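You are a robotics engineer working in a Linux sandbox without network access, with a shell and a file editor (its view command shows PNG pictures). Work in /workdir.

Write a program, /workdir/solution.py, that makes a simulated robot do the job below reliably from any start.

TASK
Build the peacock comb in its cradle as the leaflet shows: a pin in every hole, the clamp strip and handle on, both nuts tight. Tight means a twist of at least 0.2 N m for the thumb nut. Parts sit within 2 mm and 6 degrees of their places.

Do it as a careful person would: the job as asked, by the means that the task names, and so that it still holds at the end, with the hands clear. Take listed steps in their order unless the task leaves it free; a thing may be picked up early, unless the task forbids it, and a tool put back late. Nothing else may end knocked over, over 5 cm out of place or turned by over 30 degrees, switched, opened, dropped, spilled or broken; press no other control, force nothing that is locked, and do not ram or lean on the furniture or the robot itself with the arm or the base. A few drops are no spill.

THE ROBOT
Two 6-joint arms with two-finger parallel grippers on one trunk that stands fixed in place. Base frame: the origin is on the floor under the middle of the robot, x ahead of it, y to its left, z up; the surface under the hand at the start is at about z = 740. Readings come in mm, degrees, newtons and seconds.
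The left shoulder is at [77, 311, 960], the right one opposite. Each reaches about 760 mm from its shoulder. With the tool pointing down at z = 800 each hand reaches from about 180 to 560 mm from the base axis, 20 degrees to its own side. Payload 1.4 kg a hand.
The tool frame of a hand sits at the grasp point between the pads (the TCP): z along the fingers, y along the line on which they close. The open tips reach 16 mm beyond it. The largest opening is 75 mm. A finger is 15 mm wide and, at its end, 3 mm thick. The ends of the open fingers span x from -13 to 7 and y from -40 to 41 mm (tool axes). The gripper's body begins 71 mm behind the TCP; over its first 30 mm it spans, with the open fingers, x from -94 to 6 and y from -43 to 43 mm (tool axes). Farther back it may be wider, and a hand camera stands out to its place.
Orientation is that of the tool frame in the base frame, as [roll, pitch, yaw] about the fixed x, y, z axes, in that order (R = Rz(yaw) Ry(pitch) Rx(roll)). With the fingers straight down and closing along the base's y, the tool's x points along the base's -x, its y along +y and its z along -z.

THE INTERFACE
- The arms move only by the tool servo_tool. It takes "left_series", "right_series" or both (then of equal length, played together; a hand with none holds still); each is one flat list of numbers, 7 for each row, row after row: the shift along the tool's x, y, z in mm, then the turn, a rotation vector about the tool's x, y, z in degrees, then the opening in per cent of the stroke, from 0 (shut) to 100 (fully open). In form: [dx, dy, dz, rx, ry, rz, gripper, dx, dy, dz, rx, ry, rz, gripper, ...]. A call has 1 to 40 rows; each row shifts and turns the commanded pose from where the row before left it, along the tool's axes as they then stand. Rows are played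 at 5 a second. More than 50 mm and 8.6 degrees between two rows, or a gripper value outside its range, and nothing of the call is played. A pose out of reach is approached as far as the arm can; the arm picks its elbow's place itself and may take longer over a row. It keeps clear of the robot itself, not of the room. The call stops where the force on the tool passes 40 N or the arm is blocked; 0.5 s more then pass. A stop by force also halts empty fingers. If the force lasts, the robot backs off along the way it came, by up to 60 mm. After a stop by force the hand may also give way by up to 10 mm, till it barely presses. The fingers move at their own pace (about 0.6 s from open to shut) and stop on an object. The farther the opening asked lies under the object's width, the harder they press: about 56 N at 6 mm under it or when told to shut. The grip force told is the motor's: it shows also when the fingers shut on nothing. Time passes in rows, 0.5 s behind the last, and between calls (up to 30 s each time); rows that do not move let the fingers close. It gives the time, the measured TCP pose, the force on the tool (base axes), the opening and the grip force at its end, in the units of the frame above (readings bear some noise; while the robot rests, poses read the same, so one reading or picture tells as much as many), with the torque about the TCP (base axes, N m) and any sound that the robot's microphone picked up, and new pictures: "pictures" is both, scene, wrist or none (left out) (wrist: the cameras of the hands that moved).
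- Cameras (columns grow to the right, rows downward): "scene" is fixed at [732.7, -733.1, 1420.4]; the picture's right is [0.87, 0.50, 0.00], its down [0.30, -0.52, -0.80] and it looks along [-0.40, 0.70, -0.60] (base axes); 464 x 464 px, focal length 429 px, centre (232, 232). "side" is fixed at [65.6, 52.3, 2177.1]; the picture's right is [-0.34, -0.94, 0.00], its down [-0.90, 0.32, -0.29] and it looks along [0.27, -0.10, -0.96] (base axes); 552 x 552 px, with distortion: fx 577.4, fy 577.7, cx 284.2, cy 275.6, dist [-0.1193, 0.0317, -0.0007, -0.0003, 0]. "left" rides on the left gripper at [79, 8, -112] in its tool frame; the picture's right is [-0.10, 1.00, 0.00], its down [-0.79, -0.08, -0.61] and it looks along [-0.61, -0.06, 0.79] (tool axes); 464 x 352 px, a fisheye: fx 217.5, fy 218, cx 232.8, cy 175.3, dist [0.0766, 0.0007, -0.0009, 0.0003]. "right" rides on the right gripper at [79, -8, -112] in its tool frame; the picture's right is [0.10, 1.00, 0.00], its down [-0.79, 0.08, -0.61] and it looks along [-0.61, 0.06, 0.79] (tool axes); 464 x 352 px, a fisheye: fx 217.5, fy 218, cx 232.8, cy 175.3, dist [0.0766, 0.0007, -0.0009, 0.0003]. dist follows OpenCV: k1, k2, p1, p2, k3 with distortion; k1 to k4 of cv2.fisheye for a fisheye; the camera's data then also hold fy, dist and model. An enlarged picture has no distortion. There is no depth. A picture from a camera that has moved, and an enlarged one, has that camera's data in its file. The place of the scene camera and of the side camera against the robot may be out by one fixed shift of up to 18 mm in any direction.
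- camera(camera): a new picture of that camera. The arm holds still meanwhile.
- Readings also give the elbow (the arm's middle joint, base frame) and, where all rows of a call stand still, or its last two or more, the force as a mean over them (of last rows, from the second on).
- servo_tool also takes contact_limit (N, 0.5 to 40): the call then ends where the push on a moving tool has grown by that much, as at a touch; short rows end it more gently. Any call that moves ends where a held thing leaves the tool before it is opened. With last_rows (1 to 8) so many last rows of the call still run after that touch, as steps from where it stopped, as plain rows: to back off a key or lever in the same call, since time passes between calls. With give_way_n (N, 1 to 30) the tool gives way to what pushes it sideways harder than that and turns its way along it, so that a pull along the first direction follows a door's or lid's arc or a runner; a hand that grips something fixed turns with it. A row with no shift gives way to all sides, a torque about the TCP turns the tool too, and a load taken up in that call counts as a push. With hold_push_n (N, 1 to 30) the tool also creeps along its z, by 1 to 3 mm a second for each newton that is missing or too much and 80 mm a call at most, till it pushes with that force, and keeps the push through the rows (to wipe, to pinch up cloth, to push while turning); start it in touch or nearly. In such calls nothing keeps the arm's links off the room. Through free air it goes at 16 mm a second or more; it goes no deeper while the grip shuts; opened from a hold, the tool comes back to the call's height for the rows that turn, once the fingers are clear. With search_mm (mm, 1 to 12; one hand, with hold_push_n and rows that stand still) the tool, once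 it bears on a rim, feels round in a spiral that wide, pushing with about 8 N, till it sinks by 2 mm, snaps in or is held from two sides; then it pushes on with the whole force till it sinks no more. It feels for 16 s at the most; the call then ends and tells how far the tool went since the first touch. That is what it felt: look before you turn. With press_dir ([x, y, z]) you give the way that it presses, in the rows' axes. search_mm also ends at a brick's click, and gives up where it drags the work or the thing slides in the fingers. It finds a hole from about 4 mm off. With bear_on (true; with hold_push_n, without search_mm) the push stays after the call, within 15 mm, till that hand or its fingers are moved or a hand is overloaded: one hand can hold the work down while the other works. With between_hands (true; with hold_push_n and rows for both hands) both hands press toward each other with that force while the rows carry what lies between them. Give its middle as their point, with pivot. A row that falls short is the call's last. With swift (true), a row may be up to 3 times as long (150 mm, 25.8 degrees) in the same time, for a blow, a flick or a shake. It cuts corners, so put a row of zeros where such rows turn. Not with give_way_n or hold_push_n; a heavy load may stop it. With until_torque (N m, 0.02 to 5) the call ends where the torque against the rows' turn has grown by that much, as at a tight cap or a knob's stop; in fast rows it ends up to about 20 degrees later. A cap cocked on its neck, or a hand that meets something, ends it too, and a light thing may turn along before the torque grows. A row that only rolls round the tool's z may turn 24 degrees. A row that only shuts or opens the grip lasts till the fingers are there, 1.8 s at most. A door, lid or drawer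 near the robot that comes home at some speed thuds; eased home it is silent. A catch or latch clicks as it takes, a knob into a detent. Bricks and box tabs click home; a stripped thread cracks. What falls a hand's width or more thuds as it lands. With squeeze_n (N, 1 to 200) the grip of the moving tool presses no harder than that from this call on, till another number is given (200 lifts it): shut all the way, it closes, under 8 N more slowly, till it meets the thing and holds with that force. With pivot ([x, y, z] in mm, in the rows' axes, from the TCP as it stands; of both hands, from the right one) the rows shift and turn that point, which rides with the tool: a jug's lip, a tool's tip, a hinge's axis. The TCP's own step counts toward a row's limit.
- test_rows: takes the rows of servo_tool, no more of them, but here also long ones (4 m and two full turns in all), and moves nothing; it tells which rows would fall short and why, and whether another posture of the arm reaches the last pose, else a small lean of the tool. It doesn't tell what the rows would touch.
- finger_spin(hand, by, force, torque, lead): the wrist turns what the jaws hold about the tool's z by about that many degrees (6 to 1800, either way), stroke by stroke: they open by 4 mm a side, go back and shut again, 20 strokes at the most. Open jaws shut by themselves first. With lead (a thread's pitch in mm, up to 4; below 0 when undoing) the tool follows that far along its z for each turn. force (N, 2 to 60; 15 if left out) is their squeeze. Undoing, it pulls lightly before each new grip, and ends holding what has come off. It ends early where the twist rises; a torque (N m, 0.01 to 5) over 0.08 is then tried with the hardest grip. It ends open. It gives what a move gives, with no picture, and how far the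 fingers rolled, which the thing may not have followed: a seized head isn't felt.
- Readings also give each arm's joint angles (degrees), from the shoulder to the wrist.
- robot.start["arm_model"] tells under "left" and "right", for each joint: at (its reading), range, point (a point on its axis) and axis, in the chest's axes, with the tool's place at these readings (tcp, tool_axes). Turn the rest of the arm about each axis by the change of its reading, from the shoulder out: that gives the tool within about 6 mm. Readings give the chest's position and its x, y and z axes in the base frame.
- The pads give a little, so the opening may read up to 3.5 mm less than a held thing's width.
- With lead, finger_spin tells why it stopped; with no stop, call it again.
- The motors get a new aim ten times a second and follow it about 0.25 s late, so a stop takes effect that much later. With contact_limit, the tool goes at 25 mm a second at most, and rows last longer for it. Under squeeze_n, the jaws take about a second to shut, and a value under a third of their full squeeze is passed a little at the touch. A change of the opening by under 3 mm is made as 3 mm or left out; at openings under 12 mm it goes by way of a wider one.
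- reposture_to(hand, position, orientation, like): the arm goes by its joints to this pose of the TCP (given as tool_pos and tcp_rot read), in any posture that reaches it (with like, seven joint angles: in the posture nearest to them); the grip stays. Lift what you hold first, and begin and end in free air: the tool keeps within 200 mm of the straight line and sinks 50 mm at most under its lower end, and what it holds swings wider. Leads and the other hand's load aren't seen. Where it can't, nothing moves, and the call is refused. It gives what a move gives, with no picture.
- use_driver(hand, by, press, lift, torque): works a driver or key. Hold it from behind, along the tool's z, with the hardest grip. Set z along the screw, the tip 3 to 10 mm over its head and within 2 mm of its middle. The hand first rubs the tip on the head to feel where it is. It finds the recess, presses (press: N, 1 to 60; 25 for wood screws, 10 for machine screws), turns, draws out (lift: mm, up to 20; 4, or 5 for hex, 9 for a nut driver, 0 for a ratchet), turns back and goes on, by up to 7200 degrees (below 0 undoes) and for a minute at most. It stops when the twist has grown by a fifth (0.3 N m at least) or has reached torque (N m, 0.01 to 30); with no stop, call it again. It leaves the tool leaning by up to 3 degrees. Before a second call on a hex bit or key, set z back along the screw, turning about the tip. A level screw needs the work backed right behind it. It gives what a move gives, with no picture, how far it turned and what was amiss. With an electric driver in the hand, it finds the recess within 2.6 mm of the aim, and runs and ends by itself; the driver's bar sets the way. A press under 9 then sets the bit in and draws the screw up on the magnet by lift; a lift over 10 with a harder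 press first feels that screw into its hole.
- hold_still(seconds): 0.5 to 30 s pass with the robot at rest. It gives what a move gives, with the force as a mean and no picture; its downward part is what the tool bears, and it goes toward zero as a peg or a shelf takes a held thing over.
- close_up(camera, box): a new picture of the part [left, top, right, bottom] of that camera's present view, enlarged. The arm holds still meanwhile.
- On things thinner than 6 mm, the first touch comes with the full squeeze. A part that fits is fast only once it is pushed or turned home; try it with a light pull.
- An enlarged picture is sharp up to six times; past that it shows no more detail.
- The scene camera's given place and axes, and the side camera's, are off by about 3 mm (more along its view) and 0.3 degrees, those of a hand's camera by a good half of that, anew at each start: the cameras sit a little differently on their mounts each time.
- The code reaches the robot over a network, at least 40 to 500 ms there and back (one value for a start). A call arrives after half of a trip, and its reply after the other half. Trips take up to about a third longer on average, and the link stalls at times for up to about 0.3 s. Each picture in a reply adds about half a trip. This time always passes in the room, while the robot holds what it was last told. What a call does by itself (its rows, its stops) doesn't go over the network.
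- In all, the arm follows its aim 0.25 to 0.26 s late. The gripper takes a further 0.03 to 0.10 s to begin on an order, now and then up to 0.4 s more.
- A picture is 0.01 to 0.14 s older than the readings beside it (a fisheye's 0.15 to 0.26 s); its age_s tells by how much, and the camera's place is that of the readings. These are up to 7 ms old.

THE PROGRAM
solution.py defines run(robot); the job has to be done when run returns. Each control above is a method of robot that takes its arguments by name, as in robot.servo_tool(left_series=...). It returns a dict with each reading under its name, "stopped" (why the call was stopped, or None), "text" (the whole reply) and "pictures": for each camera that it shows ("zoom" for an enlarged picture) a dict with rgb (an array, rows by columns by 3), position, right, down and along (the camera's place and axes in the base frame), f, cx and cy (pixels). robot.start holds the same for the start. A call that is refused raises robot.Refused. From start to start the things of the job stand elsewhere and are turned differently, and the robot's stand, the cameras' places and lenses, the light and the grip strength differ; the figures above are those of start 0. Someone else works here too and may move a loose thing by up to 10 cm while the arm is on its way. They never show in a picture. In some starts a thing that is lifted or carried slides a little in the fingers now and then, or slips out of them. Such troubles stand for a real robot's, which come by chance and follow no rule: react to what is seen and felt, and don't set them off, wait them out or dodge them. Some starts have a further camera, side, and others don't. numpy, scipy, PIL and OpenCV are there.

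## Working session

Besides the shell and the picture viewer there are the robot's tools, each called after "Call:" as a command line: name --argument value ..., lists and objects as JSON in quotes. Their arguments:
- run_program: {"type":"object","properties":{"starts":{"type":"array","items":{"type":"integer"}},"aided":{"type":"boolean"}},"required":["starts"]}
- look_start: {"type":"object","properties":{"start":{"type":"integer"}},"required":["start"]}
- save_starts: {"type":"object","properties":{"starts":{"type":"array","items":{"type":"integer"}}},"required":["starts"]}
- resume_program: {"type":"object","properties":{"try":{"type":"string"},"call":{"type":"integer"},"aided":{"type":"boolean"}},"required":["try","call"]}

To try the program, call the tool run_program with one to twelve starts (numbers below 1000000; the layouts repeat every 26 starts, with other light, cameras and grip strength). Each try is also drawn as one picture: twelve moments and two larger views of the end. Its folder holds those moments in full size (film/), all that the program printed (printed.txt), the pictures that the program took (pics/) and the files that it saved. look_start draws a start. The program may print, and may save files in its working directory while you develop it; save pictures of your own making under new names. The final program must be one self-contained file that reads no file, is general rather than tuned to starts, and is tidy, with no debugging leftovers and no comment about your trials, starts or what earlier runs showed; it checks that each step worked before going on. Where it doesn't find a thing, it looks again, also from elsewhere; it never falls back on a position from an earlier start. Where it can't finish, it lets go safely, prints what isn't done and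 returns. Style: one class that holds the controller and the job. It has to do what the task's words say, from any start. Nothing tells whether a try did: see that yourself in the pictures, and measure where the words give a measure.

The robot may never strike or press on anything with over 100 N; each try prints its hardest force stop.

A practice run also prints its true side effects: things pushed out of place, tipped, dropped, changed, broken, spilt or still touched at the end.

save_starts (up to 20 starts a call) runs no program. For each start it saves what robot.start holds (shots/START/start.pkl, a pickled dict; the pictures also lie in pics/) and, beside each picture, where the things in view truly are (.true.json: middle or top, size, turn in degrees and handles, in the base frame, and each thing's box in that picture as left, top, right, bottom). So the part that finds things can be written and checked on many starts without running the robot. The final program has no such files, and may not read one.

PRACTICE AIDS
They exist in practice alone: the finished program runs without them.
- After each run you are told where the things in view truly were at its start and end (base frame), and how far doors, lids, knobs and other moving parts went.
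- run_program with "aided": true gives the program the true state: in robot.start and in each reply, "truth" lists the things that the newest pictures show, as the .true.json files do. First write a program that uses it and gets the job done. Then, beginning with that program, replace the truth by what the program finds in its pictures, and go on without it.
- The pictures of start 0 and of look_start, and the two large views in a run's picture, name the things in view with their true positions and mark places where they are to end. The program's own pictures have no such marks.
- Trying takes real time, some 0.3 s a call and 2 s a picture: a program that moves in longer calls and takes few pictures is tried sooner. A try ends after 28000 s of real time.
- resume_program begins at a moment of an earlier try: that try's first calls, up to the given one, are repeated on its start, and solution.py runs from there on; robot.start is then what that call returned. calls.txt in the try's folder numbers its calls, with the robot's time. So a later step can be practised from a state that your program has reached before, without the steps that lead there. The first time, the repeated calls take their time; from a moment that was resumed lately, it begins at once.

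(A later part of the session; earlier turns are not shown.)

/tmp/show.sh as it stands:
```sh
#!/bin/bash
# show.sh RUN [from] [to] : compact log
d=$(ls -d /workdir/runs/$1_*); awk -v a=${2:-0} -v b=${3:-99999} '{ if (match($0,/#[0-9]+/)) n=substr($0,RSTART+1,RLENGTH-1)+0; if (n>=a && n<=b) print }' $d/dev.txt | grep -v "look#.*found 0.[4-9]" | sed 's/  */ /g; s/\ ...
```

```bash
cd /workdir; cat src/e_ctrl.py
```

```text
# ---------------------------------------------------------------- the controller and the job

class Unfinished(Exception):
    """A step that could not be done."""


class CombBuilder:

    def __init__(self, robot):
        self.robot = robot
        self.reply = robot.start
        racked = [(PINS, frame((RACK_X, y * side, RACK_TOP))) for side in (1, -1) for y in RACK_Y]
        self.things = [SimpleNamespace(kind=kind, pose=pose, last=None, loose=True, idle=[])
                       for kind, pose in [(STRIPS, None), (HANDLES, None), (NUTS, None), (NUTS, None), *racked]]
        chest = np.array(robot.start['chest position'], float)
        self.hands = []
        for name, side in SIDES.items():
            chain = make_chain(robot.start['arm_model'][name], chest)
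            read = read_pose(robot.start, name)
            eye = inv(read) @ make_view(robot.start['pictures'][name]).pose
            self.hands.append(SimpleNamespace(
                name=name, side=side, chain=chain, q=chain.zero, slack=np.zeros(6), aim=read, astray=False,
                gap=STROKE, opening=100.0, to_kit=inv(frame(IN_FRONT)), load=None, grip=None, nut=None, view=None, eye=eye, eye_as_read=eye,
                troubles=[],
                error=ERROR_START.copy(), error_cov=np.diag(ERROR_SPREAD ** 2),
                drag=DRAG_START.copy(), drag_cov=np.tile(np.diag(DRAG_SPREAD ** 2), (6, 1, 1))))
        self.take_readings(robot.start)

    # ------------------------------------------------------------ readings

    def take_readings(self, reply):
        self.reply = reply
        for hand in self.hands:
            hand.gap = reply[hand.name + '_finger_gap']
            self.note_pose(hand, read_pose(reply, hand.name), np.array(reply[hand.name + '_joint angles'], float)[JOINTS])

    def note_pose(self, hand, read, q):
        """Refines the joint angles by the tool's pose as read."""
        T, J, _ = forward(hand.chain, q)
        weight = 1 / np.array([0.08, 0.08, 0.08, 0.04, 0.04, 0.04])
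        miss = between(T, read, T[:3, 3]) * weight
        self.follow(hand, q + np.linalg.lstsq(np.r_[J * weight[:, None], np.eye(6) / 0.05], np.r_[miss, np.zeros(6)], rcond=None)[0])
        self.carry(hand)

    def carry(self, hand):
        if hand.load:
            hand.load.pose = self.pose(hand) @ hand.grip

    def follow(self, hand, q):
        """Notes a change of the joints: it takes up their play, and what was learnt in passing fades."""
        hand.slack = np.clip(hand.slack + (q - hand.q) / (PLAY / 2), -1, 1)
        travel = np.abs(q - hand.q)
        keep = np.r_[np.ones(36), np.full(6, np.exp(-np.linalg.norm(travel) / 30))]
        hand.error = hand.error * keep
        hand.error_cov = hand.error_cov * np.outer(keep, keep) + np.diag((1 - keep ** 2) * ERROR_SPREAD ** 2)
        keep = np.r_[1, 1, 1, np.full(2, np.exp(-np.linalg.norm(travel) / 15))]
        hand.drag = hand.drag * keep
        hand.drag_cov = hand.drag_cov * np.outer(keep, keep) + np.diag((1 - keep ** 2) * DRAG_SPREAD ** 2)
        hand.q = q

    def pose(self, hand):
        return true_pose(hand, hand.q, hand.slack)[0]

    def doubt(self, hand):
        """The covariance of the tool's pose."""
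        slopes = true_pose(hand, hand.q, hand.slack)[2]
        return slopes @ hand.error_cov @ slopes.T

    # ------------------------------------------------------------ moving

    def posture(self, hand, goal, q=None, margin=2.0):
        """Readings at which the tool truly stands at the goal, and by how much they miss it."""
        q = hand.q if q is None else q
        for _ in range(3):
            T = true_pose(hand, q, hand.slack)[0]
            q, miss = inverse(hand.chain, forward(hand.chain, q)[0] @ inv(T) @ goal, q, margin)
            if miss > 40:
                break
        return q, miss

    def solve(self, hand, goal, margin=2.0):
        """The posture for a pose anywhere, or None if it is out of reach."""
        q, miss = self.posture(hand, goal, np.r_[-self.heading(hand, goal[:3, 3]), MID_POSTURE[1:]], margin)
        return q if miss < 0.5 and trunk_room(hand.chain, q) > 3 * margin else None

    def line(self, hand, goal, step=15.0, start=None):
        """Postures along the straight way to the goal, as far as the arm reaches."""
        q = hand.q if start is None else start
        T = true_pose(hand, q, hand.slack)[0]
        way = between(T, goal, T[:3, 3])
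        count = int(max(np.linalg.norm(way[:3]) / step, np.linalg.norm(way[3:]) / 5)) + 1
        path = []
        for share in np.arange(1, count + 1) / count:
            q, miss = self.posture(hand, nudge(way * share, T[:3, 3]) @ T, q)
            if miss > 1.5:
                break
            path.append(q)
        return path

    def play(self, hand, path=(), gap=None, picture=False, free=True, **limits):
        """Takes the joints along a path, leading each by its friction and play; tells whether all of it ran."""
        if hand.astray and len(path):
            self.reset_aim(hand)
        if gap is not None:
            hand.opening = float(np.clip(100 * gap / STROKE, 0, 100))
        path = np.array([hand.q, *path])
        steps = np.diff(path, axis=0)
        senses = np.sign(steps) * (np.abs(steps).sum(0) > 0.7 * LEAST_STEP)
        stages = [(path[0], 0.8 * senses[0])] if len(steps) else []
        aims = []
        for q, sense in stages + list(zip(path[1:], senses)):
            lead = (drag_terms(hand.chain, q, sense) * hand.drag).sum(1)
            lead += hand.error[12:18] * (hand.slack - np.sign(sense)) * (sense != 0)
            command = np.clip(q + lead, *hand.chain.limits.T)
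            aims.append(forward(hand.chain, command)[0])
        start = hand.q
        for q in path[1:-1]:
            self.follow(hand, q)
        ran = self.send(hand, aims, picture, limits)
        if ran and free and len(steps):
            self.learn_drag(hand, command, senses[-1] * (np.abs(path[-1] - start) > 0.7 * LEAST_STEP))
        return ran

    def send(self, hand, aims, picture, limits):
        """Plays a series of commanded poses; tells whether all of it ran."""
        rows = []
        for aim in aims:
            step = inv(hand.aim) @ aim
            for left in range(int(max(np.linalg.norm(step[:3, 3]) / 45, np.linalg.norm(turn_of(step[:3, :3])) / 8)) + 1, 0, -1):
                # The robot takes rows in tenths of a mm and hundredths of a degree.
                step = inv(hand.aim) @ aim
                shift, turn = np.round(step[:3, 3] / left, 1), np.round(turn_of(step[:3, :3]) / left, 2)
                rows.append([*shift, *turn, hand.opening])
                hand.aim = hand.aim @ frame(shift, spin(turn))
        rows += [[0, 0, 0, 0, 0, 0, hand.opening]] * (4 if picture else 2)
        hand.view = None
        while rows:
            series, rows = rows[:40], rows[40:]
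            reply = self.robot.servo_tool(**{hand.name + '_series': [float(v) for row in series for v in row]},
                                          pictures='wrist' if picture and not rows else 'none', **limits)
            short = bool(reply['stopped']) or 'out of reach' in reply['text']
            if short:
                break
        self.take_readings(reply)
        hand.astray = hand.astray or short
        if hand.name in reply.get('pictures', {}):
            hand.view = self.place_view(hand, reply['pictures'][hand.name])
        self.check_loads()
        return not short

    def check_loads(self):
        for hand in self.hands:
            if hand.load and hand.gap < 1:
                thing, hand.load = hand.load, None
                thing.pose = None
                raise Unfinished(f'the {thing.kind.name} slipped out of the fingers')

    def reset_aim(self, hand):
        """Sets the commanded pose anew, which a stop leaves unknown."""
        hand.aim = read_pose(self.reply, hand.name)
        angles = Rotation.from_matrix(hand.aim[:3, :3]).as_euler('xyz', degrees=True)
        with suppress(self.robot.Refused):
            self.take_readings(self.robot.reposture_to(hand=hand.name, position=hand.aim[:3, 3].tolist(), orientation=angles.tolist(),
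                                                       like=list(self.reply[hand.name + '_joint angles'])))
            hand.astray = bool(self.reply['stopped'])
        hand.drag_cov[:, 0, 0] += DRAG_SPREAD[0] ** 2

    def learn_drag(self, hand, command, sense):
        """Learns from a free move how the joints lag."""
        terms = drag_terms(hand.chain, hand.q, sense)
        for j in np.flatnonzero(sense):
            gain = hand.drag_cov[j] @ terms[j]
            variance = terms[j] @ gain + SCATTER[j] ** 2
            surprise = np.clip(command[j] - hand.q[j] - terms[j] @ hand.drag[j], -0.6, 0.6)
            hand.drag[j] += gain * surprise / variance
            hand.drag_cov[j] -= np.outer(gain, gain) / variance

    def trim(self, hand, goal, weigh, tries=8):
        """Brings the tool to the goal with the fewest joints, till the weighed miss is under 1; gives that miss."""
        choices = (np.arange(1, 64)[:, None] >> np.arange(6)) & 1
        for _ in range(tries):
            T, J, _ = true_pose(hand, hand.q, hand.slack)
            miss, slopes = weigh @ between(T, goal, T[:3, 3]), weigh @ J
            if np.linalg.norm(miss) < 1:
                break
            best = (np.inf, None)
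            for chosen in choices:
                A = slopes * chosen
                step = np.linalg.solve(A.T @ A + 0.02 * np.eye(6), A.T @ miss)
                step = np.sign(step) * np.maximum(np.abs(step), LEAST_STEP) * chosen
                cost = np.sum((miss - slopes @ step) ** 2) + np.sum((A * SCATTER) ** 2)
                best = min(best, (cost, tuple(step)))
            if best[0] > 0.8 * miss @ miss:
                break
            step = np.array(best[1])
            count = int(np.abs(step).max() / 1.0) + 1
            self.play(hand, [hand.q + step * (k + 1) / count for k in range(count)])
        T = self.pose(hand)
        return np.linalg.norm(weigh @ between(T, goal, T[:3, 3]))

    # ------------------------------------------------------------ looking

    def other(self, hand):
        return self.hands[hand is self.hands[0]]

    def scenery(self, *left_out):
        """Shapes and poses of all parts whose place is known, and of the table."""
        return [(DESK, np.eye(4))] + [(t.kind.body, t.pose) for t in self.things if t.pose is not None and not any(t is o for o in left_out)]

    def scene(self, *left_out):
        return [(KIT, np.eye(4))] + self.scenery(*left_out)

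    def outer_shape(self, hand):
        return hand_shape(round(hand.gap)), self.pose(hand)

    def place_view(self, hand, picture, enlarged=False):
        """Places a hand's picture by the kit's edges in it; this also corrects the hand's pose."""
        view = make_view(picture)
        self.note_pose(hand, view.pose @ inv(hand.eye_as_read), hand.q)
        T, _, slopes = true_pose(hand, hand.q, hand.slack)
        view.pose, view.hidden = T @ hand.eye, [self.outer_shape(h) for h in (hand, self.other(hand))]
        view.faith = 12 if enlarged else 150
        cov = self.doubt(hand) + spread(0.25, 0.06)
        pivot, others = T[:3, 3], self.scenery()
        seen = fit([view], KIT, np.eye(4), cov, pivot, others, *((5, (20, 6)) if enlarged else ()))
        if not enlarged and (seen.found < 0.35 or np.trace(cov[:3, :3]) > 30):
            for guess in search([view], KIT, np.eye(4), cov + spread(3, 1), pivot, others, keep=2):
                other = fit([view], KIT, np.eye(4), cov, pivot, others, guess=guess)
                seen = other if other.support > seen.support else seen
        view.sure = seen.found > 0.3 and seen.count > (30 if enlarged else 50)
        if view.sure:
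            gain = hand.error_cov @ slopes.T @ np.linalg.inv(cov)
            hand.error = hand.error + gain @ between(T, inv(seen.pose) @ T, pivot)
            hand.error_cov = hand.error_cov - gain @ (cov - seen.cov) @ gain.T
            view.pose = inv(seen.pose) @ view.pose
            view.hidden[0] = (view.hidden[0][0], inv(seen.pose) @ T)
            self.carry(hand)
        log('   look#%d' % self.robot.n, hand.name[0], 'zoom' if enlarged else 'wide', between(T, inv(seen.pose) @ T, pivot), 'found %.2f n %d' % (seen.found, seen.count), '' if view.sure else 'UNSURE')
        return view

    def look(self, hand):
        if hand.view is None:
            hand.view = self.place_view(hand, self.robot.camera(camera=hand.name)['pictures'][hand.name])
        return hand.view

    def zoom(self, hand, points, margin=8):
        """An enlarged picture round these points, or None if they are out of sight."""
        view = self.look(hand)
        pixels = project(view, np.asarray(points, float))
        pixels = pixels[inside(view, pixels)]
        if not len(pixels):
            return None
        half = np.clip(np.ptp(pixels, axis=0).max() / 2 + margin, 39, 170)
        middle = np.clip((pixels.min(0) + pixels.max(0)) / 2, half, view.size - half)
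        box = [int(round(v)) for v in (*(middle - half), *(middle + half))]
        return self.place_view(hand, self.robot.close_up(camera=hand.name, box=box)['pictures']['zoom'], True)

    def find_kit(self, camera):
        """Finds the kit roughly, by a fixed camera; tells whether it shows there."""
        T, middle = frame(IN_FRONT), 780 * Z
        view = make_view(self.robot.camera(camera=camera)['pictures'][camera])
        guesses = search([view], KIT, T, spread((60, 90, 4), (0.2, 0.2, 10)), at(T, middle), [(DESK, T)], count=12000, blurs=(8, 5, 3))
        seen = max((fit([view], KIT, T, spread(8, (0.3, 0.3, 1)), at(T, middle), [(DESK, T)]) for T in guesses), key=lambda seen: seen.support)
        log('kit', at(seen.pose, middle), turn_of(seen.pose[:3, :3]), seen.found)
        for hand in self.hands:
            hand.to_kit = inv(frame(at(seen.pose, middle) * (1, 1, 0), spin(turn_of(seen.pose[:3, :3]) * Z)))
        return seen.found > 0.35

    def heading(self, hand, point):
        """The direction from the shoulder to a point."""
        x, y, _ = np.asarray(point) - at(hand.to_kit, hand.chain.points[0])
        return np.arctan2(y, x) / DEG
```

```bash
cd /workdir; cat src/f_job.py | head -290
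```

```text
    # ------------------------------------------------------------ planning

    def room(self, hand, T, gap, *left_out):
        """How far the hand and its load stay from everything else at this pose."""
        scene = self.scene(hand.load, *left_out)
        least = clearance(hand_shape(round(gap)), T, scene)
        return clearance(hand.load.kind.body, T @ hand.grip, scene, least) if hand.load else least

    def apart(self, hand, q, other_q):
        """The distance between the two arms."""
        return cdist(skeleton(hand.chain, q), skeleton(self.other(hand).chain, other_q)).min()

    def strain(self, hand, T):
        """A cost that grows toward the ends of the arm's reach and where something has gone wrong."""
        q = self.solve(hand, T, 4)
        if q is None:
            return np.inf
        spare = np.minimum(q - hand.chain.limits[:, 0], hand.chain.limits[:, 1] - q)
        costs = np.r_[max(0, 75 - q[2]) / 15, np.maximum(0, 20 - spare) / 10, (q[4] - 90) / 50, q[5] / 90]
        return costs @ costs + sum(2 * np.exp(-np.sum((q - bad) ** 2) / 20 ** 2) for bad in hand.troubles)

    def easiest(self, hand, thing, choices, hold, most):
        """Of some (cost, pose) pairs for a thing, the one where the hand holds it best, with the whole cost."""
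        corners, rated = hand_shape(thing.kind.opening).points, []
        for cost, P in choices:
            points = at(P @ hold, corners)
            if cost < most and (P @ hold)[2, 2] < -0.15 and (points[:, 2] - ground(points) > 0.15 * (14 - corners[:, 2])).all():
                rated.append((cost + self.strain(hand, frame(way_out(P @ hold) * 35) @ P @ hold), P))
        best = (most, None)
        for cost, P in sorted(rated, key=lambda pair: pair[0]):
            if cost >= best[0]:
                break
            room = self.room(hand, P @ hold, thing.kind.opening, thing)
            cost += (max(0, 4 - room) / 3) ** 2
            if room > 0.5 and cost < best[0] and self.solve(hand, P @ hold, 4) is not None:
                best = (cost, P)
        return best

    def plan(self, thing, pose, grips, goals, most=30.0):
        """The hand and the hold that take a thing from a pose to one of the (cost, pose) goals most easily."""
        best = SimpleNamespace(cost=most, hand=None)
        starts = [(0, pose @ frame(R=R)) for R in thing.kind.turns]
        for (cost, hold), hand in product(sorted(grips, key=lambda pair: pair[0]), self.hands):
            first, start = self.easiest(hand, thing, starts, hold, best.cost - cost)
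            if start is not None:
                last, goal = self.easiest(hand, thing, goals, hold, best.cost - cost - first)
                if goal is not None:
                    best = SimpleNamespace(cost=cost + first + last, hand=hand, hold=hold, start=start, goal=goal)
        return best if best.hand else None

    def plan_direct(self, thing, pose, goal):
        return self.plan(thing, pose, thing.kind.grips, [(0, goal @ frame(R=R)) for R in thing.kind.turns])

    def free_places(self, thing, goal, lays, onward=True):
        """Poses in which a thing may be let go over the board, each with a cost for the way on from there."""
        kind, places = thing.kind, []
        for (x, y), lay in product(LAY_BYS, lays):
            place = np.array([x, y, BOARD_TOP])
            rest = lying(kind, lay, place)
            if clearance(kind.body, rest, [(COMB, np.eye(4))] + self.scenery(thing)[1:]) < 19:
                continue
            way = self.plan_direct(thing, rest, goal) if onward else SimpleNamespace(cost=(y / 200) ** 2)
            if way:
                places += [(way.cost + (tilt / 12) ** 2, lying(kind, lay @ R @ spin(Y * tilt), place + Z))
                           for R in kind.turns[::2 if kind.round else 1] for tilt in kind.leeway]
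        return places

    def plan_detour(self, thing, goal, most):
        """A way to lay a thing down anew, where it cannot well go to its goal as it lies."""
        kind = thing.kind
        for rank, lays in enumerate(kind.lays):
            way = self.plan(thing, thing.pose, kind.spare_grips, self.free_places(thing, goal, lays, not rank), most - 30 * bool(rank))
            if way:
                return way
        return None

    def travel(self, hand, goal, gap=None, picture=False):
        """Takes the tool to a pose by the lowest way that keeps clear of everything."""
        last = self.solve(hand, goal)
        if last is None:
            raise Unfinished('a place is out of reach')
        ends = [(hand.q, self.pose(hand)), (last, goal)]
        best = (-np.inf, None)
        for k in range(12):
            level = min(T[2, 3] for _, T in ends) + 20 * k
            up, down = ([q] + (self.line(hand, frame(Z * (level - T[2, 3])) @ T, start=q) if level > T[2, 3] + 1 else []) for q, T in ends)
            over = swing(up[-1], down[-1], 3.0 * max(0, k - 5))
            room = min(min(self.room(hand, true_pose(hand, q, hand.slack)[0], max(hand.gap, gap or 0)),
                           8 + trunk_room(hand.chain, q)) for q in over)
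            if room > best[0]:
                best = (room, up[1:] + over + down[-2::-1])
            if room > 12:
                break
        log('   travel room %.1f' % best[0])
        other = self.other(hand)
        if min(self.apart(hand, q, other.q) for q in best[1]) < min(130, self.apart(hand, hand.q, other.q) - 5):
            self.park(other)
        if not self.play(hand, best[1], gap, picture):
            raise Unfinished(f'the {hand.name} arm was stopped on its way')

    # ------------------------------------------------------------ getting ready

    def park(self, hand):
        self.travel(hand, hand.to_kit @ frame((290, 440 * hand.side, 1000), lean(10 * hand.side, 15)))

    def calibrate(self, hand):
        """Finds the hand against the kit, and its camera against its fingers."""
        for point, pitch in (((-130, 120 * hand.side, 940), 15), ((-150, 30 * hand.side, 880), 5)):
            self.travel(hand, frame(point, lean(self.heading(hand, point), pitch)), STROKE, True)
        if not self.look(hand).sure:
            raise Unfinished(f'the {hand.name} camera does not show the kit')
        views = [self.zoom(hand, at(self.pose(hand), [(7, y, 16), (-15, y, 0), (7, y, -10)])) for y in (hand.gap / 2, -hand.gap / 2)]
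        T = self.pose(hand)
        for view in views:
            view.pose, view.hidden, view.faith = T @ hand.eye, [], 75
        fingers = shape(finger_solids(hand.gap, (FINGER_END, FINGER_ROOT)))
        seen = fit(views, fingers, T, spread(2, 0.17), views[0].pose[:3, 3], self.scene(), 5, (36, 12, 4))
        log('fingers', between(np.eye(4), inv(T) @ seen.pose, np.zeros(3)), seen.found)
        hand.eye = inv(seen.pose) @ T @ hand.eye
        hand.error[30:36] += between(np.eye(4), inv(T) @ seen.pose, np.zeros(3))
        hand.view = None

    def stand_by(self, hand, point):
        """Puts a free hand where its camera sees the point from its own side, clear of the other arm."""
        for distance, heading in product((350, 400, 450), (45, 60, 75)):
            R = lean(-heading * hand.side, 38)
            T = frame(point - R @ (hand.eye[:3, 3] + distance * unit(np.array([-0.4, 0, 1]))), R)
            q = self.solve(hand, T)
            if q is not None and self.apart(hand, q, self.other(hand).q) > 145:
                if np.linalg.norm(self.pose(hand)[:3, 3] - T[:3, 3]) > 70:
                    self.travel(hand, T, STROKE, True)
                return

    # ------------------------------------------------------------ finding the parts

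    def close_views(self, hands, points):
        views = [view for view in (self.zoom(hand, points) for hand in hands) if view]
        for view in views:
            view.faith = 25
        return views

    def measure(self, hands, thing, cov, pivot=None):
        """Finds a thing anew near the place where it should be; tells whether it shows there."""
        kind, scene = thing.kind, self.scene(thing)
        views = self.close_views(hands, at(thing.pose, kind.body.marks))
        seen = fit_part(views, kind, thing.pose, cov, scene, pivot)
        if seen.found < WELL_SEEN and thing.loose:
            wide = cov + spread(3, 6 if kind.round else 3)
            other = fit_part(views, kind, thing.pose, wide, scene, pivot, (70, 30, 10, 4))
            log('   wide', other.pose[:3, 3], 'found %.2f for %.2f' % (other.found, seen.found))
            seen = other if other.found > 1.25 * seen.found else seen
        log('   measure', kind.name, seen.pose[:3, 3], seen.pose[:3, 2], 'moved', between(thing.pose, seen.pose, thing.pose[:3, 3]), 'found %.2f n %d' % (seen.found, seen.count), len(views))
        snap(kind.name, views, [(kind.body, seen.pose), (KIT, np.eye(4))], self.scenery(thing))
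        if seen.found > BARELY_SEEN:
            thing.pose = seen.pose
        return seen.found > BARELY_SEEN

    def confirm(self, hands, thing, cov):
        if not self.measure(hands, thing, cov):
            thing.last, thing.pose = thing.pose, None
            raise Unfinished(f'the {thing.kind.name} is not where it was')

    def examine(self, thing, poses):
        """Takes a thing as found if it shows in about one of these poses, which lie close together."""
        kind = thing.kind
        views = self.close_views(self.hands, np.concatenate([at(T, kind.body.points) for T in poses]))
        seen = fit_any(views, kind, poses, self.scene())
        log('   examine', kind.name, poses[0][:3, 3], '->', seen.pose[:3, 3], seen.pose[:3, 2], 'merit %.2f found %.2f n %d' % (seen.merit, seen.found, seen.count))
        snap(kind.name, views, [(kind.body, seen.pose)], self.scene())
        if seen.merit > WELL_SEEN and seen.count > 25:
            thing.pose = seen.pose
        return thing.pose is not None

    def survey(self, wanted, goal):
        """Finds all parts that lie loose, going from one lookout to the next till the wanted one is found."""
        for thing in self.things:
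            if thing.loose and thing.pose is not None and thing.pose[2, 3] < RACK_TOP - 10:
                thing.last, thing.pose = thing.pose, None
        for (x, y, z), heading, pitch in LOOKOUTS:
            for hand in self.hands:
                self.travel(hand, frame((x, y * hand.side, z), lean(heading * hand.side, pitch)), STROKE)
            views = [self.look(hand) for hand in self.hands]
            for thing in self.things:
                if thing.pose is None and thing.last is not None:
                    self.examine(thing, [thing.last])
            if wanted.pose is None and wanted.last is not None:
                self.examine(wanted, [goal])
            for thing in self.things:
                if thing.pose is None:
                    places = [spot for view in views for spot in spots(view, self.scene(), thing.kind, 6 if thing.kind.round else 2)]
                    any(self.examine(thing, rest_poses(thing.kind, spot)) for spot in distinct(places))
            if wanted.pose is not None:
                return
        raise Unfinished(f'the {wanted.kind.name} is nowhere to be seen')

    # ------------------------------------------------------------ taking and placing

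    def watch_load(self, hand):
        """Measures, with both hands' cameras, how the load sits between the fingers."""
        self.look(hand)
        T = self.pose(hand)
        if not self.measure([hand, self.other(hand)], hand.load, spread((1.5, 0.7, 1.5), (1.5, 3, 1.5), T[:3, :3]), at(T, PAD)):
            self.carry(hand)
            raise Unfinished(f'the {hand.load.kind.name} does not show in the fingers')
        hand.grip = inv(self.pose(hand)) @ hand.load.pose
        log('   grip', hand.grip[:3, 3], hand.grip[:3, 2])

    def hover(self, hand, entry, height):
        """The pose from which the shoulder alone sinks the tool by this height to the entry pose."""
        q = self.posture(hand, entry)[0]
        J = true_pose(hand, q, hand.slack)[1]
        q = q + np.eye(6)[1] * height / J[2, 1]
        return true_pose(hand, q, hand.slack)[0], J[:, 1]

    def sink(self, hand, depth):
        J = true_pose(hand, hand.q, hand.slack)[1]
        count = int(depth / 3) + 1
        self.play(hand, [hand.q - np.eye(6)[1] * depth / J[2, 1] * (k + 1) / count for k in range(count)], picture=True, free=False)

    def rise(self, hand, height, picture=False):
        self.play(hand, self.line(hand, frame(Z * height) @ self.pose(hand), 8), picture=picture, free=False)

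    def close_on(self, hand, G, width):
        """Brings the open jaws exactly to a pose and shuts them; tells whether they hold something of this width."""
        weigh = demands(G, at(G, PAD), 1.2, 1.2, 2)
        for _ in range(3):
            if self.trim(hand, G, weigh) < 2:
                self.play(hand, gap=0)
                return -4 < hand.gap - width < 2.5
            self.play(hand, self.line(hand, frame(way_out(G) * 8) @ G))
            self.play(hand, self.line(hand, G, 4))
        return False

    def take(self, thing, way):
        hand, kind = way.hand, thing.kind
        thing.pose = way.start
        out = way_out(thing.pose @ way.hold)
        racked = thing.pose[2, 3] > RACK_TOP - 10
        self.travel(hand, frame(out * 40) @ thing.pose @ way.hold, kind.opening, True)
        self.confirm([hand], thing, self.doubt(hand) + (spread((1, 1, 0.3), 0.3) if racked else spread((1.5, 1.5, 0.5), 1.5)))
        self.play(hand, self.line(hand, frame(out * 16) @ thing.pose @ way.hold), picture=True)
        self.confirm([hand], thing, spread((0.7, 0.7, 0.4), 0.4))
        G = thing.pose @ way.hold
        self.play(hand, self.line(hand, frame(out) @ G, 5))
        thing.last = thing.pose
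        if not self.close_on(hand, G, kind.width):
            thing.pose = None
            self.back_off(hand, kind.opening)
            raise Unfinished(f'the fingers missed the {kind.name}')
        self.look(hand)
        hand.load, hand.grip = thing, inv(self.pose(hand)) @ thing.pose
        log('   grip', hand.grip[:3, 3], hand.grip[:3, 2])
        self.rise(hand, kind.entry + 14 - thing.pose[2, 3] if racked else 25)

    def line_up(self, hand, entry):
        """Brings the load just over its entry pose, so that sinking takes it there."""
        for _ in range(6):
            G, slide = self.hover(hand, entry @ inv(hand.grip), 6)
            leads = at(G @ hand.grip, hand.load.kind.leads)
            weigh = demands(G, leads, 0.8, 2.5, 2.5, slide[:3] + np.cross(slide[3:] * DEG, leads.mean(0) - G[:3, 3]))
            miss = np.linalg.norm(weigh @ between(self.pose(hand), G, G[:3, 3]))
            log('   miss', miss)
            if miss < 1.4:
                return
            before = hand.q
            self.trim(hand, G, weigh)
            if hand.q is before:
                return
            self.watch_load(hand)

    def offset(self, thing, goal):
        """How far a thing's leading points lie beside and above those of its goal, and its tilt against it."""
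        goal = max((goal @ frame(R=R) for R in thing.kind.turns), key=lambda T: T[:3, 0] @ thing.pose[:3, 0])
        off = at(thing.pose, thing.kind.leads) - at(goal, thing.kind.leads)
        return np.linalg.norm(off[:, :2], axis=1).max(), off[:, 2].max(), np.arccos(min(1, thing.pose[2, 2])) / DEG

    def sits(self, thing, goal):
        beside, above, tilt = self.offset(thing, goal)
        log('   sits', beside, above, tilt)
        return beside < 3 and abs(above) < 2 and tilt < 5

    def insert(self, hand, goal):
        """Starts the load into its hole or onto its studs, and lowers it home."""
        thing = hand.load
        entry = frame(Z * (thing.kind.entry - goal[2, 3])) @ goal
        self.travel(hand, frame(Z * 15) @ entry @ inv(hand.grip), picture=True)
        self.stand_by(self.other(hand), np.r_[goal[:2, 3], 835])
        for _ in range(4):
            self.watch_load(hand)
```

```bash
cd /workdir; cat src/f_job.py | tail -n +291; cat dev_hooks.py; cat mk.sh show.sh sum.sh dv.py
```

```text
            self.line_up(hand, entry)
            self.sink(hand, thing.pose[2, 3] - entry[2, 3] + min(8, entry[2, 3] - goal[2, 3] - 1))
            self.watch_load(hand)
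            beside, above, _ = self.offset(thing, entry)
            log('   entered', beside, above)
            if beside < 2.5 and above < -2.5:
                self.play(hand, self.line(hand, goal @ inv(hand.grip), 4), picture=True, free=False)
                self.watch_load(hand)
                if self.offset(thing, goal)[1] < 4:
                    return
            self.rise(hand, entry[2, 3] + 14 - at(thing.pose, thing.kind.leads * (1, 1, 0))[:, 2].min(), True)
        raise Unfinished(f'the {thing.kind.name} does not go in')

    def back_off(self, hand, gap):
        self.play(hand, gap=gap)
        T = self.pose(hand)
        self.play(hand, self.line(hand, frame(way_out(T) * 40) @ T), picture=True)

    def let_go(self, hand):
        thing, hand.load = hand.load, None
        self.back_off(hand, thing.kind.opening)

    def lay_down(self, hand, place):
        """Lets the load go just over the board; it is then to be found anew."""
        thing = hand.load
        self.travel(hand, frame(Z * 20) @ place @ inv(hand.grip), picture=True)
        with suppress(Unfinished):
            self.watch_load(hand)
        G = place @ inv(hand.grip)
        self.play(hand, self.line(hand, frame(Z * 3) @ G, 5))
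        self.sink(hand, max(1, at(thing.pose, thing.kind.body.points)[:, 2].min() - BOARD_TOP))
        self.let_go(hand)
        thing.last, thing.pose = None, None

    def recover(self, goal):
        """Frees both hands after a mishap."""
        for hand in self.hands:
            if hand.load:
                thing = hand.load
                self.rise(hand, np.clip(thing.kind.entry + 14 - thing.pose[2, 3], 5, 70))
                places = self.free_places(thing, goal, [lay for lays in thing.kind.lays for lay in lays], False)
                place = self.easiest(hand, thing, places, inv(hand.grip), 60.0)[1]
                if place is None:
                    self.let_go(hand)
                    thing.pose = None
                else:
                    self.lay_down(hand, place)
            elif hand.gap < 1:
                self.back_off(hand, PINS.opening)

    def mount(self, thing, goal):
        """Puts a part in its place, with fresh tries after a mishap."""
        reason = f'the {thing.kind.name} does not stay in its place'
        for _ in range(8):
            if thing.pose is None:
                self.survey(thing, goal)
            if self.sits(thing, goal):
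                thing.loose = False
                dump(self)
                return
            way = direct = self.plan_direct(thing, thing.pose, goal)
            if direct is None or direct.cost > 5:
                way = self.plan_detour(thing, goal, direct.cost - 3 if direct else 60) or direct
            if way is None:
                raise Unfinished(f'the {thing.kind.name} lies where no hand can take it')
            log('PLAN', thing.kind.name, 'direct' if way is direct else 'DETOUR', way.hand.name, way.cost, (way.start @ way.hold)[:3, 2], (way.goal @ way.hold)[:3, 2], way.goal[:3, 3])
            try:
                self.take(thing, way)
                if way is direct:
                    self.insert(way.hand, way.goal)
                    self.let_go(way.hand)
                    self.confirm(self.hands, thing, spread((1, 1, 2), 1))
                else:
                    self.lay_down(way.hand, way.goal)
            except Unfinished as mishap:
                reason = mishap
                log('MISHAP', mishap)
                way.hand.troubles.append(way.hand.q)
                self.recover(goal)
        raise Unfinished(reason)

    # ------------------------------------------------------------ turning the nuts

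    def sweep(self, hand, nut):
        """The widest run of holds round a nut, in the order of tightening."""
        place = frame(nut.pose[:3, 3])
        middle, best = self.heading(hand, nut.pose[:3, 3]), (-20.0, None)
        for pitch in range(16, 47, 6):
            holds = [grip(Z * 9, PAD, middle - k * NUT_STEP, pitch) for k in range(-13, 14)]
            costs = np.array([self.strain(hand, place @ hold) + 100 * (self.room(hand, place @ hold, NUT_CLEAR, nut) < 1.5) for hold in holds])
            for count in range(18, 6, -1):
                for k in range(len(holds) - count + 1):
                    score = count * NUT_STEP / 20 - costs[k:k + count].max() - ((pitch - 20) / 12) ** 2
                    if score > best[0]:
                        best = (score, holds[k:k + count])
        if best[1] is None:
            raise Unfinished('no hand can turn the thumb nut')
        log('SWEEP', hand.name, best[0], len(best[1]), best[1][0][:3, 2])
        return best[1]

    def through(self, hand, poses):
        path = [hand.q]
        for T in poses:
            path.append(self.posture(hand, T, path[-1])[0])
        return path[1:]

    def stroke(self, hand, nut, holds, most, twist):
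        """Turns a nut by one grip, feeling the twist on the way; tells whether it has taken the given one."""
        if not self.close_on(hand, frame(nut.pose[:3, 3]) @ holds[0], NUTS.width):
            self.back_off(hand, NUT_CLEAR)
            raise Unfinished('the fingers do not get hold of the thumb nut')
        start, running = self.pose(hand), nut.pose[2, 3] > NUT_SEAT + 1.2
        axis, count, pace = at(start, PAD), min(len(holds) - 1, int(most / NUT_STEP) + 1), 9 if running else 1
        step = -NUT_STEP * np.array([0, 0, 2 * THREAD_PITCH / 360, 0, 0, 1])
        poses = [nudge(step * (k + 1), axis) @ start for k in range(count)]
        felt = [0.0]
        for k in range(0, count, pace):
            ran = self.play(hand, self.through(hand, poses[k:k + pace]), free=False)
            moment = self.reply[hand.name + '_moment'][2]
            if running or not nut.idle:
                nut.idle.append(moment)
            felt.append((felt[-1] + 2 * (moment - np.median(nut.idle))) / 3)
            if not ran or felt[-1] > twist or sum(t > twist * 0.6 for t in felt) > 7:
                break
        by = -between(start, self.pose(hand), axis)[5]
        log('STROKE', hand.name[0], round(by), np.array(felt[1:]), 'z %.2f' % nut.pose[2, 3])
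        self.play(hand, gap=NUT_CLEAR)
        nut.pose = frame(-Z * by / 360 * THREAD_PITCH) @ nut.pose
        place = frame(nut.pose[:3, 3])
        self.play(hand, self.through(hand, [place @ hold for hold in holds[max(0, round(by / NUT_STEP) - 1)::-1]]), picture=True)
        return max(felt) > 0.85 * twist

    def screw(self, hand, nut, height, twist):
        """Turns a nut down to a height, or till it takes a twist above that of running free; tells whether it does."""
        holds = self.sweep(hand, nut)
        G = frame(nut.pose[:3, 3]) @ holds[0]
        self.travel(hand, frame(Z * 25) @ G, NUT_CLEAR, True)
        self.play(hand, self.line(hand, G, 5), picture=True)
        for _ in range(60):
            reckoned = nut.pose = frame((0, STUD_Y * hand.side, nut.pose[2, 3]))
            self.measure([hand], nut, spread((0.5, 0.5, 0.4), 0.5))
            nut.pose = frame(reckoned[:3, 3] + (nut.pose - reckoned)[:3, 3] * (1, 1, 0.35))
            left = (nut.pose[2, 3] - height) / THREAD_PITCH * 360
            if left < 20 or self.stroke(hand, nut, holds, left, twist):
                self.back_off(hand, NUT_CLEAR)
                return left >= 20
        self.back_off(hand, NUT_CLEAR)
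        raise Unfinished('a thumb nut does not run down its stud')

    def tighten(self, hand, nut):
        if not self.screw(hand, nut, NUT_SEAT - 3, TIGHT):
            raise Unfinished('a thumb nut does not get tight')
        if nut.pose[2, 3] > NUT_SEAT + 2:
            raise Unfinished('a thumb nut binds above its seat')

    # ------------------------------------------------------------ the job

    def nearest(self, kind, goal):
        loose = [t for t in self.things if t.kind is kind and t.loose]
        return min(loose, key=lambda t: np.inf if t.pose is None else abs(t.pose[1, 3] - goal[1, 3]))

    def get_ready(self):
        for hand in self.hands:
            self.park(hand)
        if not any(self.find_kit(name) for name in ('scene', 'side', 'scene') if name in self.robot.start['pictures']):
            raise Unfinished('the kit is nowhere to be seen')
        for hand in self.hands:
            self.calibrate(hand)
            self.stand_by(hand, Z * HANDLE_SEAT)

    def put_pins(self):
        for hole in NEAR_ROW + FAR_ROW:
            goal = frame((*hole, BAR_TOP))
            self.mount(self.nearest(PINS, goal), goal)

    def put_strip(self):
        self.mount(self.nearest(STRIPS, np.eye(4)), frame(Z * STRIP_SEAT))

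    def put_handle(self):
        self.mount(self.nearest(HANDLES, np.eye(4)), frame(Z * HANDLE_SEAT))

    def put_nuts(self):
        """The strip rocks on the outer pins, so the first nut waits just over its seat till the second bears."""
        for hand, height in zip(self.hands, (NUT_SEAT + 0.6, NUT_SEAT - 2)):
            goal = frame((0, STUD_Y * hand.side, THREAD_TOP))
            hand.nut = self.nearest(NUTS, goal)
            self.mount(hand.nut, goal)
            self.screw(hand, hand.nut, height, SNUG)

    def tighten_nuts(self):
        for hand in (*self.hands, self.hands[0]):
            self.tighten(hand, hand.nut)

    def build(self):
        steps = [('finding the kit', self.get_ready), ('the pins', self.put_pins), ('the clamp strip', self.put_strip),
                 ('the handle', self.put_handle), ('the thumb nuts', self.put_nuts), ('tightening the nuts', self.tighten_nuts)]
        try:
            while steps:
                steps[0][1]()
                steps.pop(0)
                dump(self)
            print('The comb is built and both nuts are tight.')
        except (Unfinished, self.robot.Refused) as reason:
            print(f'Not done: {", ".join(name for name, _ in steps)} ({reason}).')
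        with suppress(Unfinished, self.robot.Refused):
            self.recover(np.eye(4))
        for hand in self.hands:
            with suppress(Unfinished, self.robot.Refused):
                self.park(hand)


def run(robot):
    CombBuilder(robot).build()


# ================= dev hooks
import pickle,time,traceback
np.set_printoptions(precision=2,suppress=True,linewidth=220)
_T0=time.time();_LOG=open('dev.txt','w');_DATA=[]
def log(*a): print(*a,file=_LOG,flush=True)
def _draw(view,things,others=(),s=2,sp=3.0):
    im=cv2.resize(view.rgb.astype(np.uint8),None,fx=s,fy=s,interpolation=cv2.INTER_CUBIC)
    for i,(b,T) in enumerate(things):
        l=outline(view,b,T,[*others,*[t for j,t in enumerate(things) if j!=i],*getattr(view,'hidden',())],sp)
        for u,sg in zip(project(view,l.points),l.sign):
            cv2.circle(im,tuple(int(round(x)) for x in ((u+.5)*s-.5)*4),3,(0,255,0) if sg else (0,255,255),-1,cv2.LINE_AA,2)
    return im
_N=[0]
def snap(tag,views,things,others=(),s=1.25):
    if not views: return
    ims=[_draw(v,things,others,s=s,sp=5.0) for v in views];h=max(i.shape[0] for i in ims)
    im=np.concatenate([np.pad(i,((0,h-i.shape[0]),(0,0),(0,0))) for i in ims],1)
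    _N[0]+=1;cv2.imwrite('v%03d_%s.jpg'%(_N[0],tag.replace(' ','_')),im[:,:,::-1]);log('   snap',_N[0],tag)
_TRUTH=[];_LAST={};_NAMES=('comb pin','clamp strip','comb handle','thumb nut')
class _Counter:
    def __init__(s,r): s._r=r;s.n=0
    def __getattr__(s,k):
        v=getattr(s._r,k)
        if k in('start','Refused') or not callable(v): return v
        def f(*a,**kw):
            s.n+=1;r=v(*a,**kw)
            extra=[l for l in r.get('text','').split('\n') if l and not l.startswith(('time_s','left_','right_','chest','left joints','right joints','stops so far'))]
            if r.get('stopped') or (extra and k not in('camera','close_up')): log('  !! call',s.n,k,r.get('stopped'),extra)
            for t in (r.get('truth') or {}).get('things',[]) if isinstance(r.get('truth'),dict) else r.get('truth') or []:
                if t['name'] in _TRUTH and k!='close_up': log('      TRUE',t['name'],t['centre'],t['yaw'],t['tilt'],t['foot_top_z'],{k:v for k,v in t.items() if k not in('name','centre','yaw','tilt','foot_top_z','size','box')})
            tr=r.get('truth')
            if tr and k!='close_up':
                tr=tr.get('things',[]) if isinstance(tr,dict) else tr;_DATA.append(dict(kind='truth',n=s.n,things=tr))
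                for t in tr:
                    old=_LAST.get(t['name'],[])
                    if t['name'] in _NAMES and old and min(np.linalg.norm(np.array(t['centre'])-o) for o in old)>12 and t['centre'][2]<785: log('      MOVED',t['name'],t['centre'],t['yaw'],t['tilt'])
                    _LAST.setdefault(t['name'],[]).append(np.array(t['centre']))
            return r
        return f
_play=CombBuilder.play
def _p(self,hand,path=(),*a,**k):
    q0=hand.q;T0=self.pose(hand);want=true_pose(hand,path[-1],hand.slack)[0] if len(path) else T0
    r=_play(self,hand,path,*a,**k);T=self.pose(hand);n=hand.name
    log('#%d'%self.robot.n,n[0],'t%.0f'%self.reply['time_s'],'rows',len(path),'at',T[:3,3].round(1),'err',between(want,T,want[:3,3]).round(1),'dq',(path[-1]-q0).round(1) if len(path) else '','F',self.reply[n+'_ft_force'],self.reply[n+'_moment'],'gap',hand.gap,self.reply[n+'_grasp_force'])
    _DATA.append(dict(kind='play',h=n,q0=q0,path=np.array(path),q=hand.q,cmd=inverse(hand.chain,hand.aim,hand.q)[0],free=k.get('free',True),tau=torques(hand.chain,hand.q),drag=hand.drag.copy(),n=self.robot.n))
    return r
CombBuilder.play=_p
_pv=CombBuilder.place_view
def _v(self,hand,picture,*a,**k):
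    v=_pv(self,hand,picture,*a,**k);v.n=self.robot.n;v.hand=hand.name;return v
CombBuilder.place_view=_v
_fit=fit
_BODIES=dict(KIT=KIT,PIN=PIN,STRIP=STRIP,HANDLE=HANDLE,NUT=NUT,DESK=DESK)
def _name(b): return next((k for k,v in _BODIES.items() if v is b),None)
def fit(views,body,T,cov,pivot=None,others=(),*a,**k):
    r=_fit(views,body,T,cov,pivot,others,*a,**k)
    if _name(body) not in (None,'KIT'):
        _DATA.append(dict(kind='fit',body=_name(body),T=T,cov=cov,pivot=pivot,others=[(_name(b),P) for b,P in others],pose=r.pose,found=r.found,snap=_N[0]+1,
            views=[dict(n=getattr(v,'n',None),hand=getattr(v,'hand',None),pose=v.pose,hidden=[(abs(b.solids[0].points[:,1]).min()*2,P) for b,P in v.hidden]) for v in views]))
    return r
def dump(b):
    hs=[SimpleNamespace(**{**vars(h),'view':None,'load':None if h.load is None else [t is h.load for t in b.things].index(True),'nut':None if h.nut is None else [t is h.nut for t in b.things].index(True)}) for h in b.hands]
    pickle.dump((hs,[{**vars(t),'kind':t.kind.name} for t in b.things]),open('state_%d.pkl'%b.robot.n,'wb'));log('STATE',b.robot.n,'cpu %.0f real %.0f'%(time.process_time(),time.time()-_T0))
def restore(robot,path,start=0):
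    b=CombBuilder(SimpleNamespace(start=pickle.load(open('/workdir/shots/%d/start.pkl'%start,'rb'))));b.robot=robot
    if path:
        b.hands,ts=pickle.load(open('/workdir/'+path,'rb'));K={k.name:k for k in (PINS,STRIPS,HANDLES,NUTS)}
        b.things=[SimpleNamespace(**{**t,'kind':K[t['kind']]}) for t in ts]
        for h in b.hands: h.load=None if h.load is None else b.things[h.load];h.nut=None if h.nut is None else b.things[h.nut]
    return b
_run=run
def run(robot):
    try: _run(_Counter(robot))
    except Exception: log(traceback.format_exc());print(traceback.format_exc()[-800:])
    pickle.dump(_DATA,open('log.pkl','wb'))
#!/bin/bash
# mk.sh [experiment file]: builds solution.py with dev hooks; mk.sh final: without
cd /workdir
if [ "$1" = final ]; then cat src/*.py | grep -vE '^\s*(log|snap|dump)\(' > solution.py; else cat src/*.py $1 dev_hooks.py > solution.py; fi
python3 -m py_compile solution.py && wc -l solution.py
#!/bin/bash
# show.sh RUN [from] [to] : compact log
d=/workdir/runs/$1; awk -v a=${2:-0} -v b=${3:-99999} '{ if (match($0,/#[0-9]+/)) n=substr($0,RSTART+1,RLENGTH-1)+0; if (n>=a && n<=b) print }' $d/dev.txt | grep -v "look#.*found 0.[4-9]" | sed 's/  */ /g; s/\[ /[/g; s/ \]/]/g; s/ rows / r/' | cut -c1-200
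#!/bin/bash
for d in /workdir/runs/$1_*; do echo "== $(basename $d) $(tail -1 $d/printed.txt | cut -c1-150) | $(grep STATE $d/dev.txt | tail -1)"; grep -E "MISHAP|DETOUR|!!|Traceback|Error" $d/dev.txt | sed 's/  */ /g' | cut -c1-150 | head -${2:-8}; done
"""dev helpers"""
import json,pickle,glob,time,sys
exec(''.join(open(f).read() for f in sorted(glob.glob('/workdir/src/[a-d]_*.py'))))
np.set_printoptions(precision=2,suppress=True,linewidth=220)
def loadpic(path):
    c=json.load(open(path[:-4]+'.json'));c['rgb']=cv2.imread(path)[:,:,::-1].copy();return c
def draw(view,things,others=(),s=2,sp=3.0):
    im=cv2.resize(view.rgb.astype(np.uint8),None,fx=s,fy=s,interpolation=cv2.INTER_CUBIC)
    for i,(b,T) in enumerate(things):
        l=outline(view,b,T,[*others,*[t for j,t in enumerate(things) if j!=i],*getattr(view,'hidden',())],sp)
        for u,sg in zip(project(view,l.points),l.sign):
            cv2.circle(im,tuple(int(round(x)) for x in ((u+.5)*s-.5)*4),3,(0,255,0) if sg else (0,255,255),-1,cv2.LINE_AA,2)
    return im
def save(ims,path,cols=2):
    h=max(i.shape[0] for i in ims);w=max(i.shape[1] for i in ims);rows=(len(ims)+cols-1)//cols
    M=np.zeros((h*rows,w*min(cols,len(ims)),3),np.uint8)
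    for k,i in enumerate(ims): M[k//cols*h:k//cols*h+i.shape[0],k%cols*w:k%cols*w+i.shape[1]]=i
    cv2.imwrite(path,M[:,:,::-1])
def tcp(r,h): return frame(r[h+'_tool_pos'],Rotation.from_euler('xyz',r[h+'_tcp_rot'],degrees=True).as_matrix())
def revive(v):
    if v is None: return None
    v.rgb=v.rgb.astype(np.float32);v.smooth=cv2.GaussianBlur(v.rgb,(0,0),0.6);v.hidden=[(hand_shape(round(g)),P) for g,P in v.hidden];return v
def survey(s,run='024'):
    views,zooms=pickle.load(open('/workdir/runs/%s_start%d/survey.pkl'%(run,s),'rb'))
    return [revive(v) for v in views],[(t,c,[revive(v) for v in vs if v]) for t,c,vs in zooms]
```

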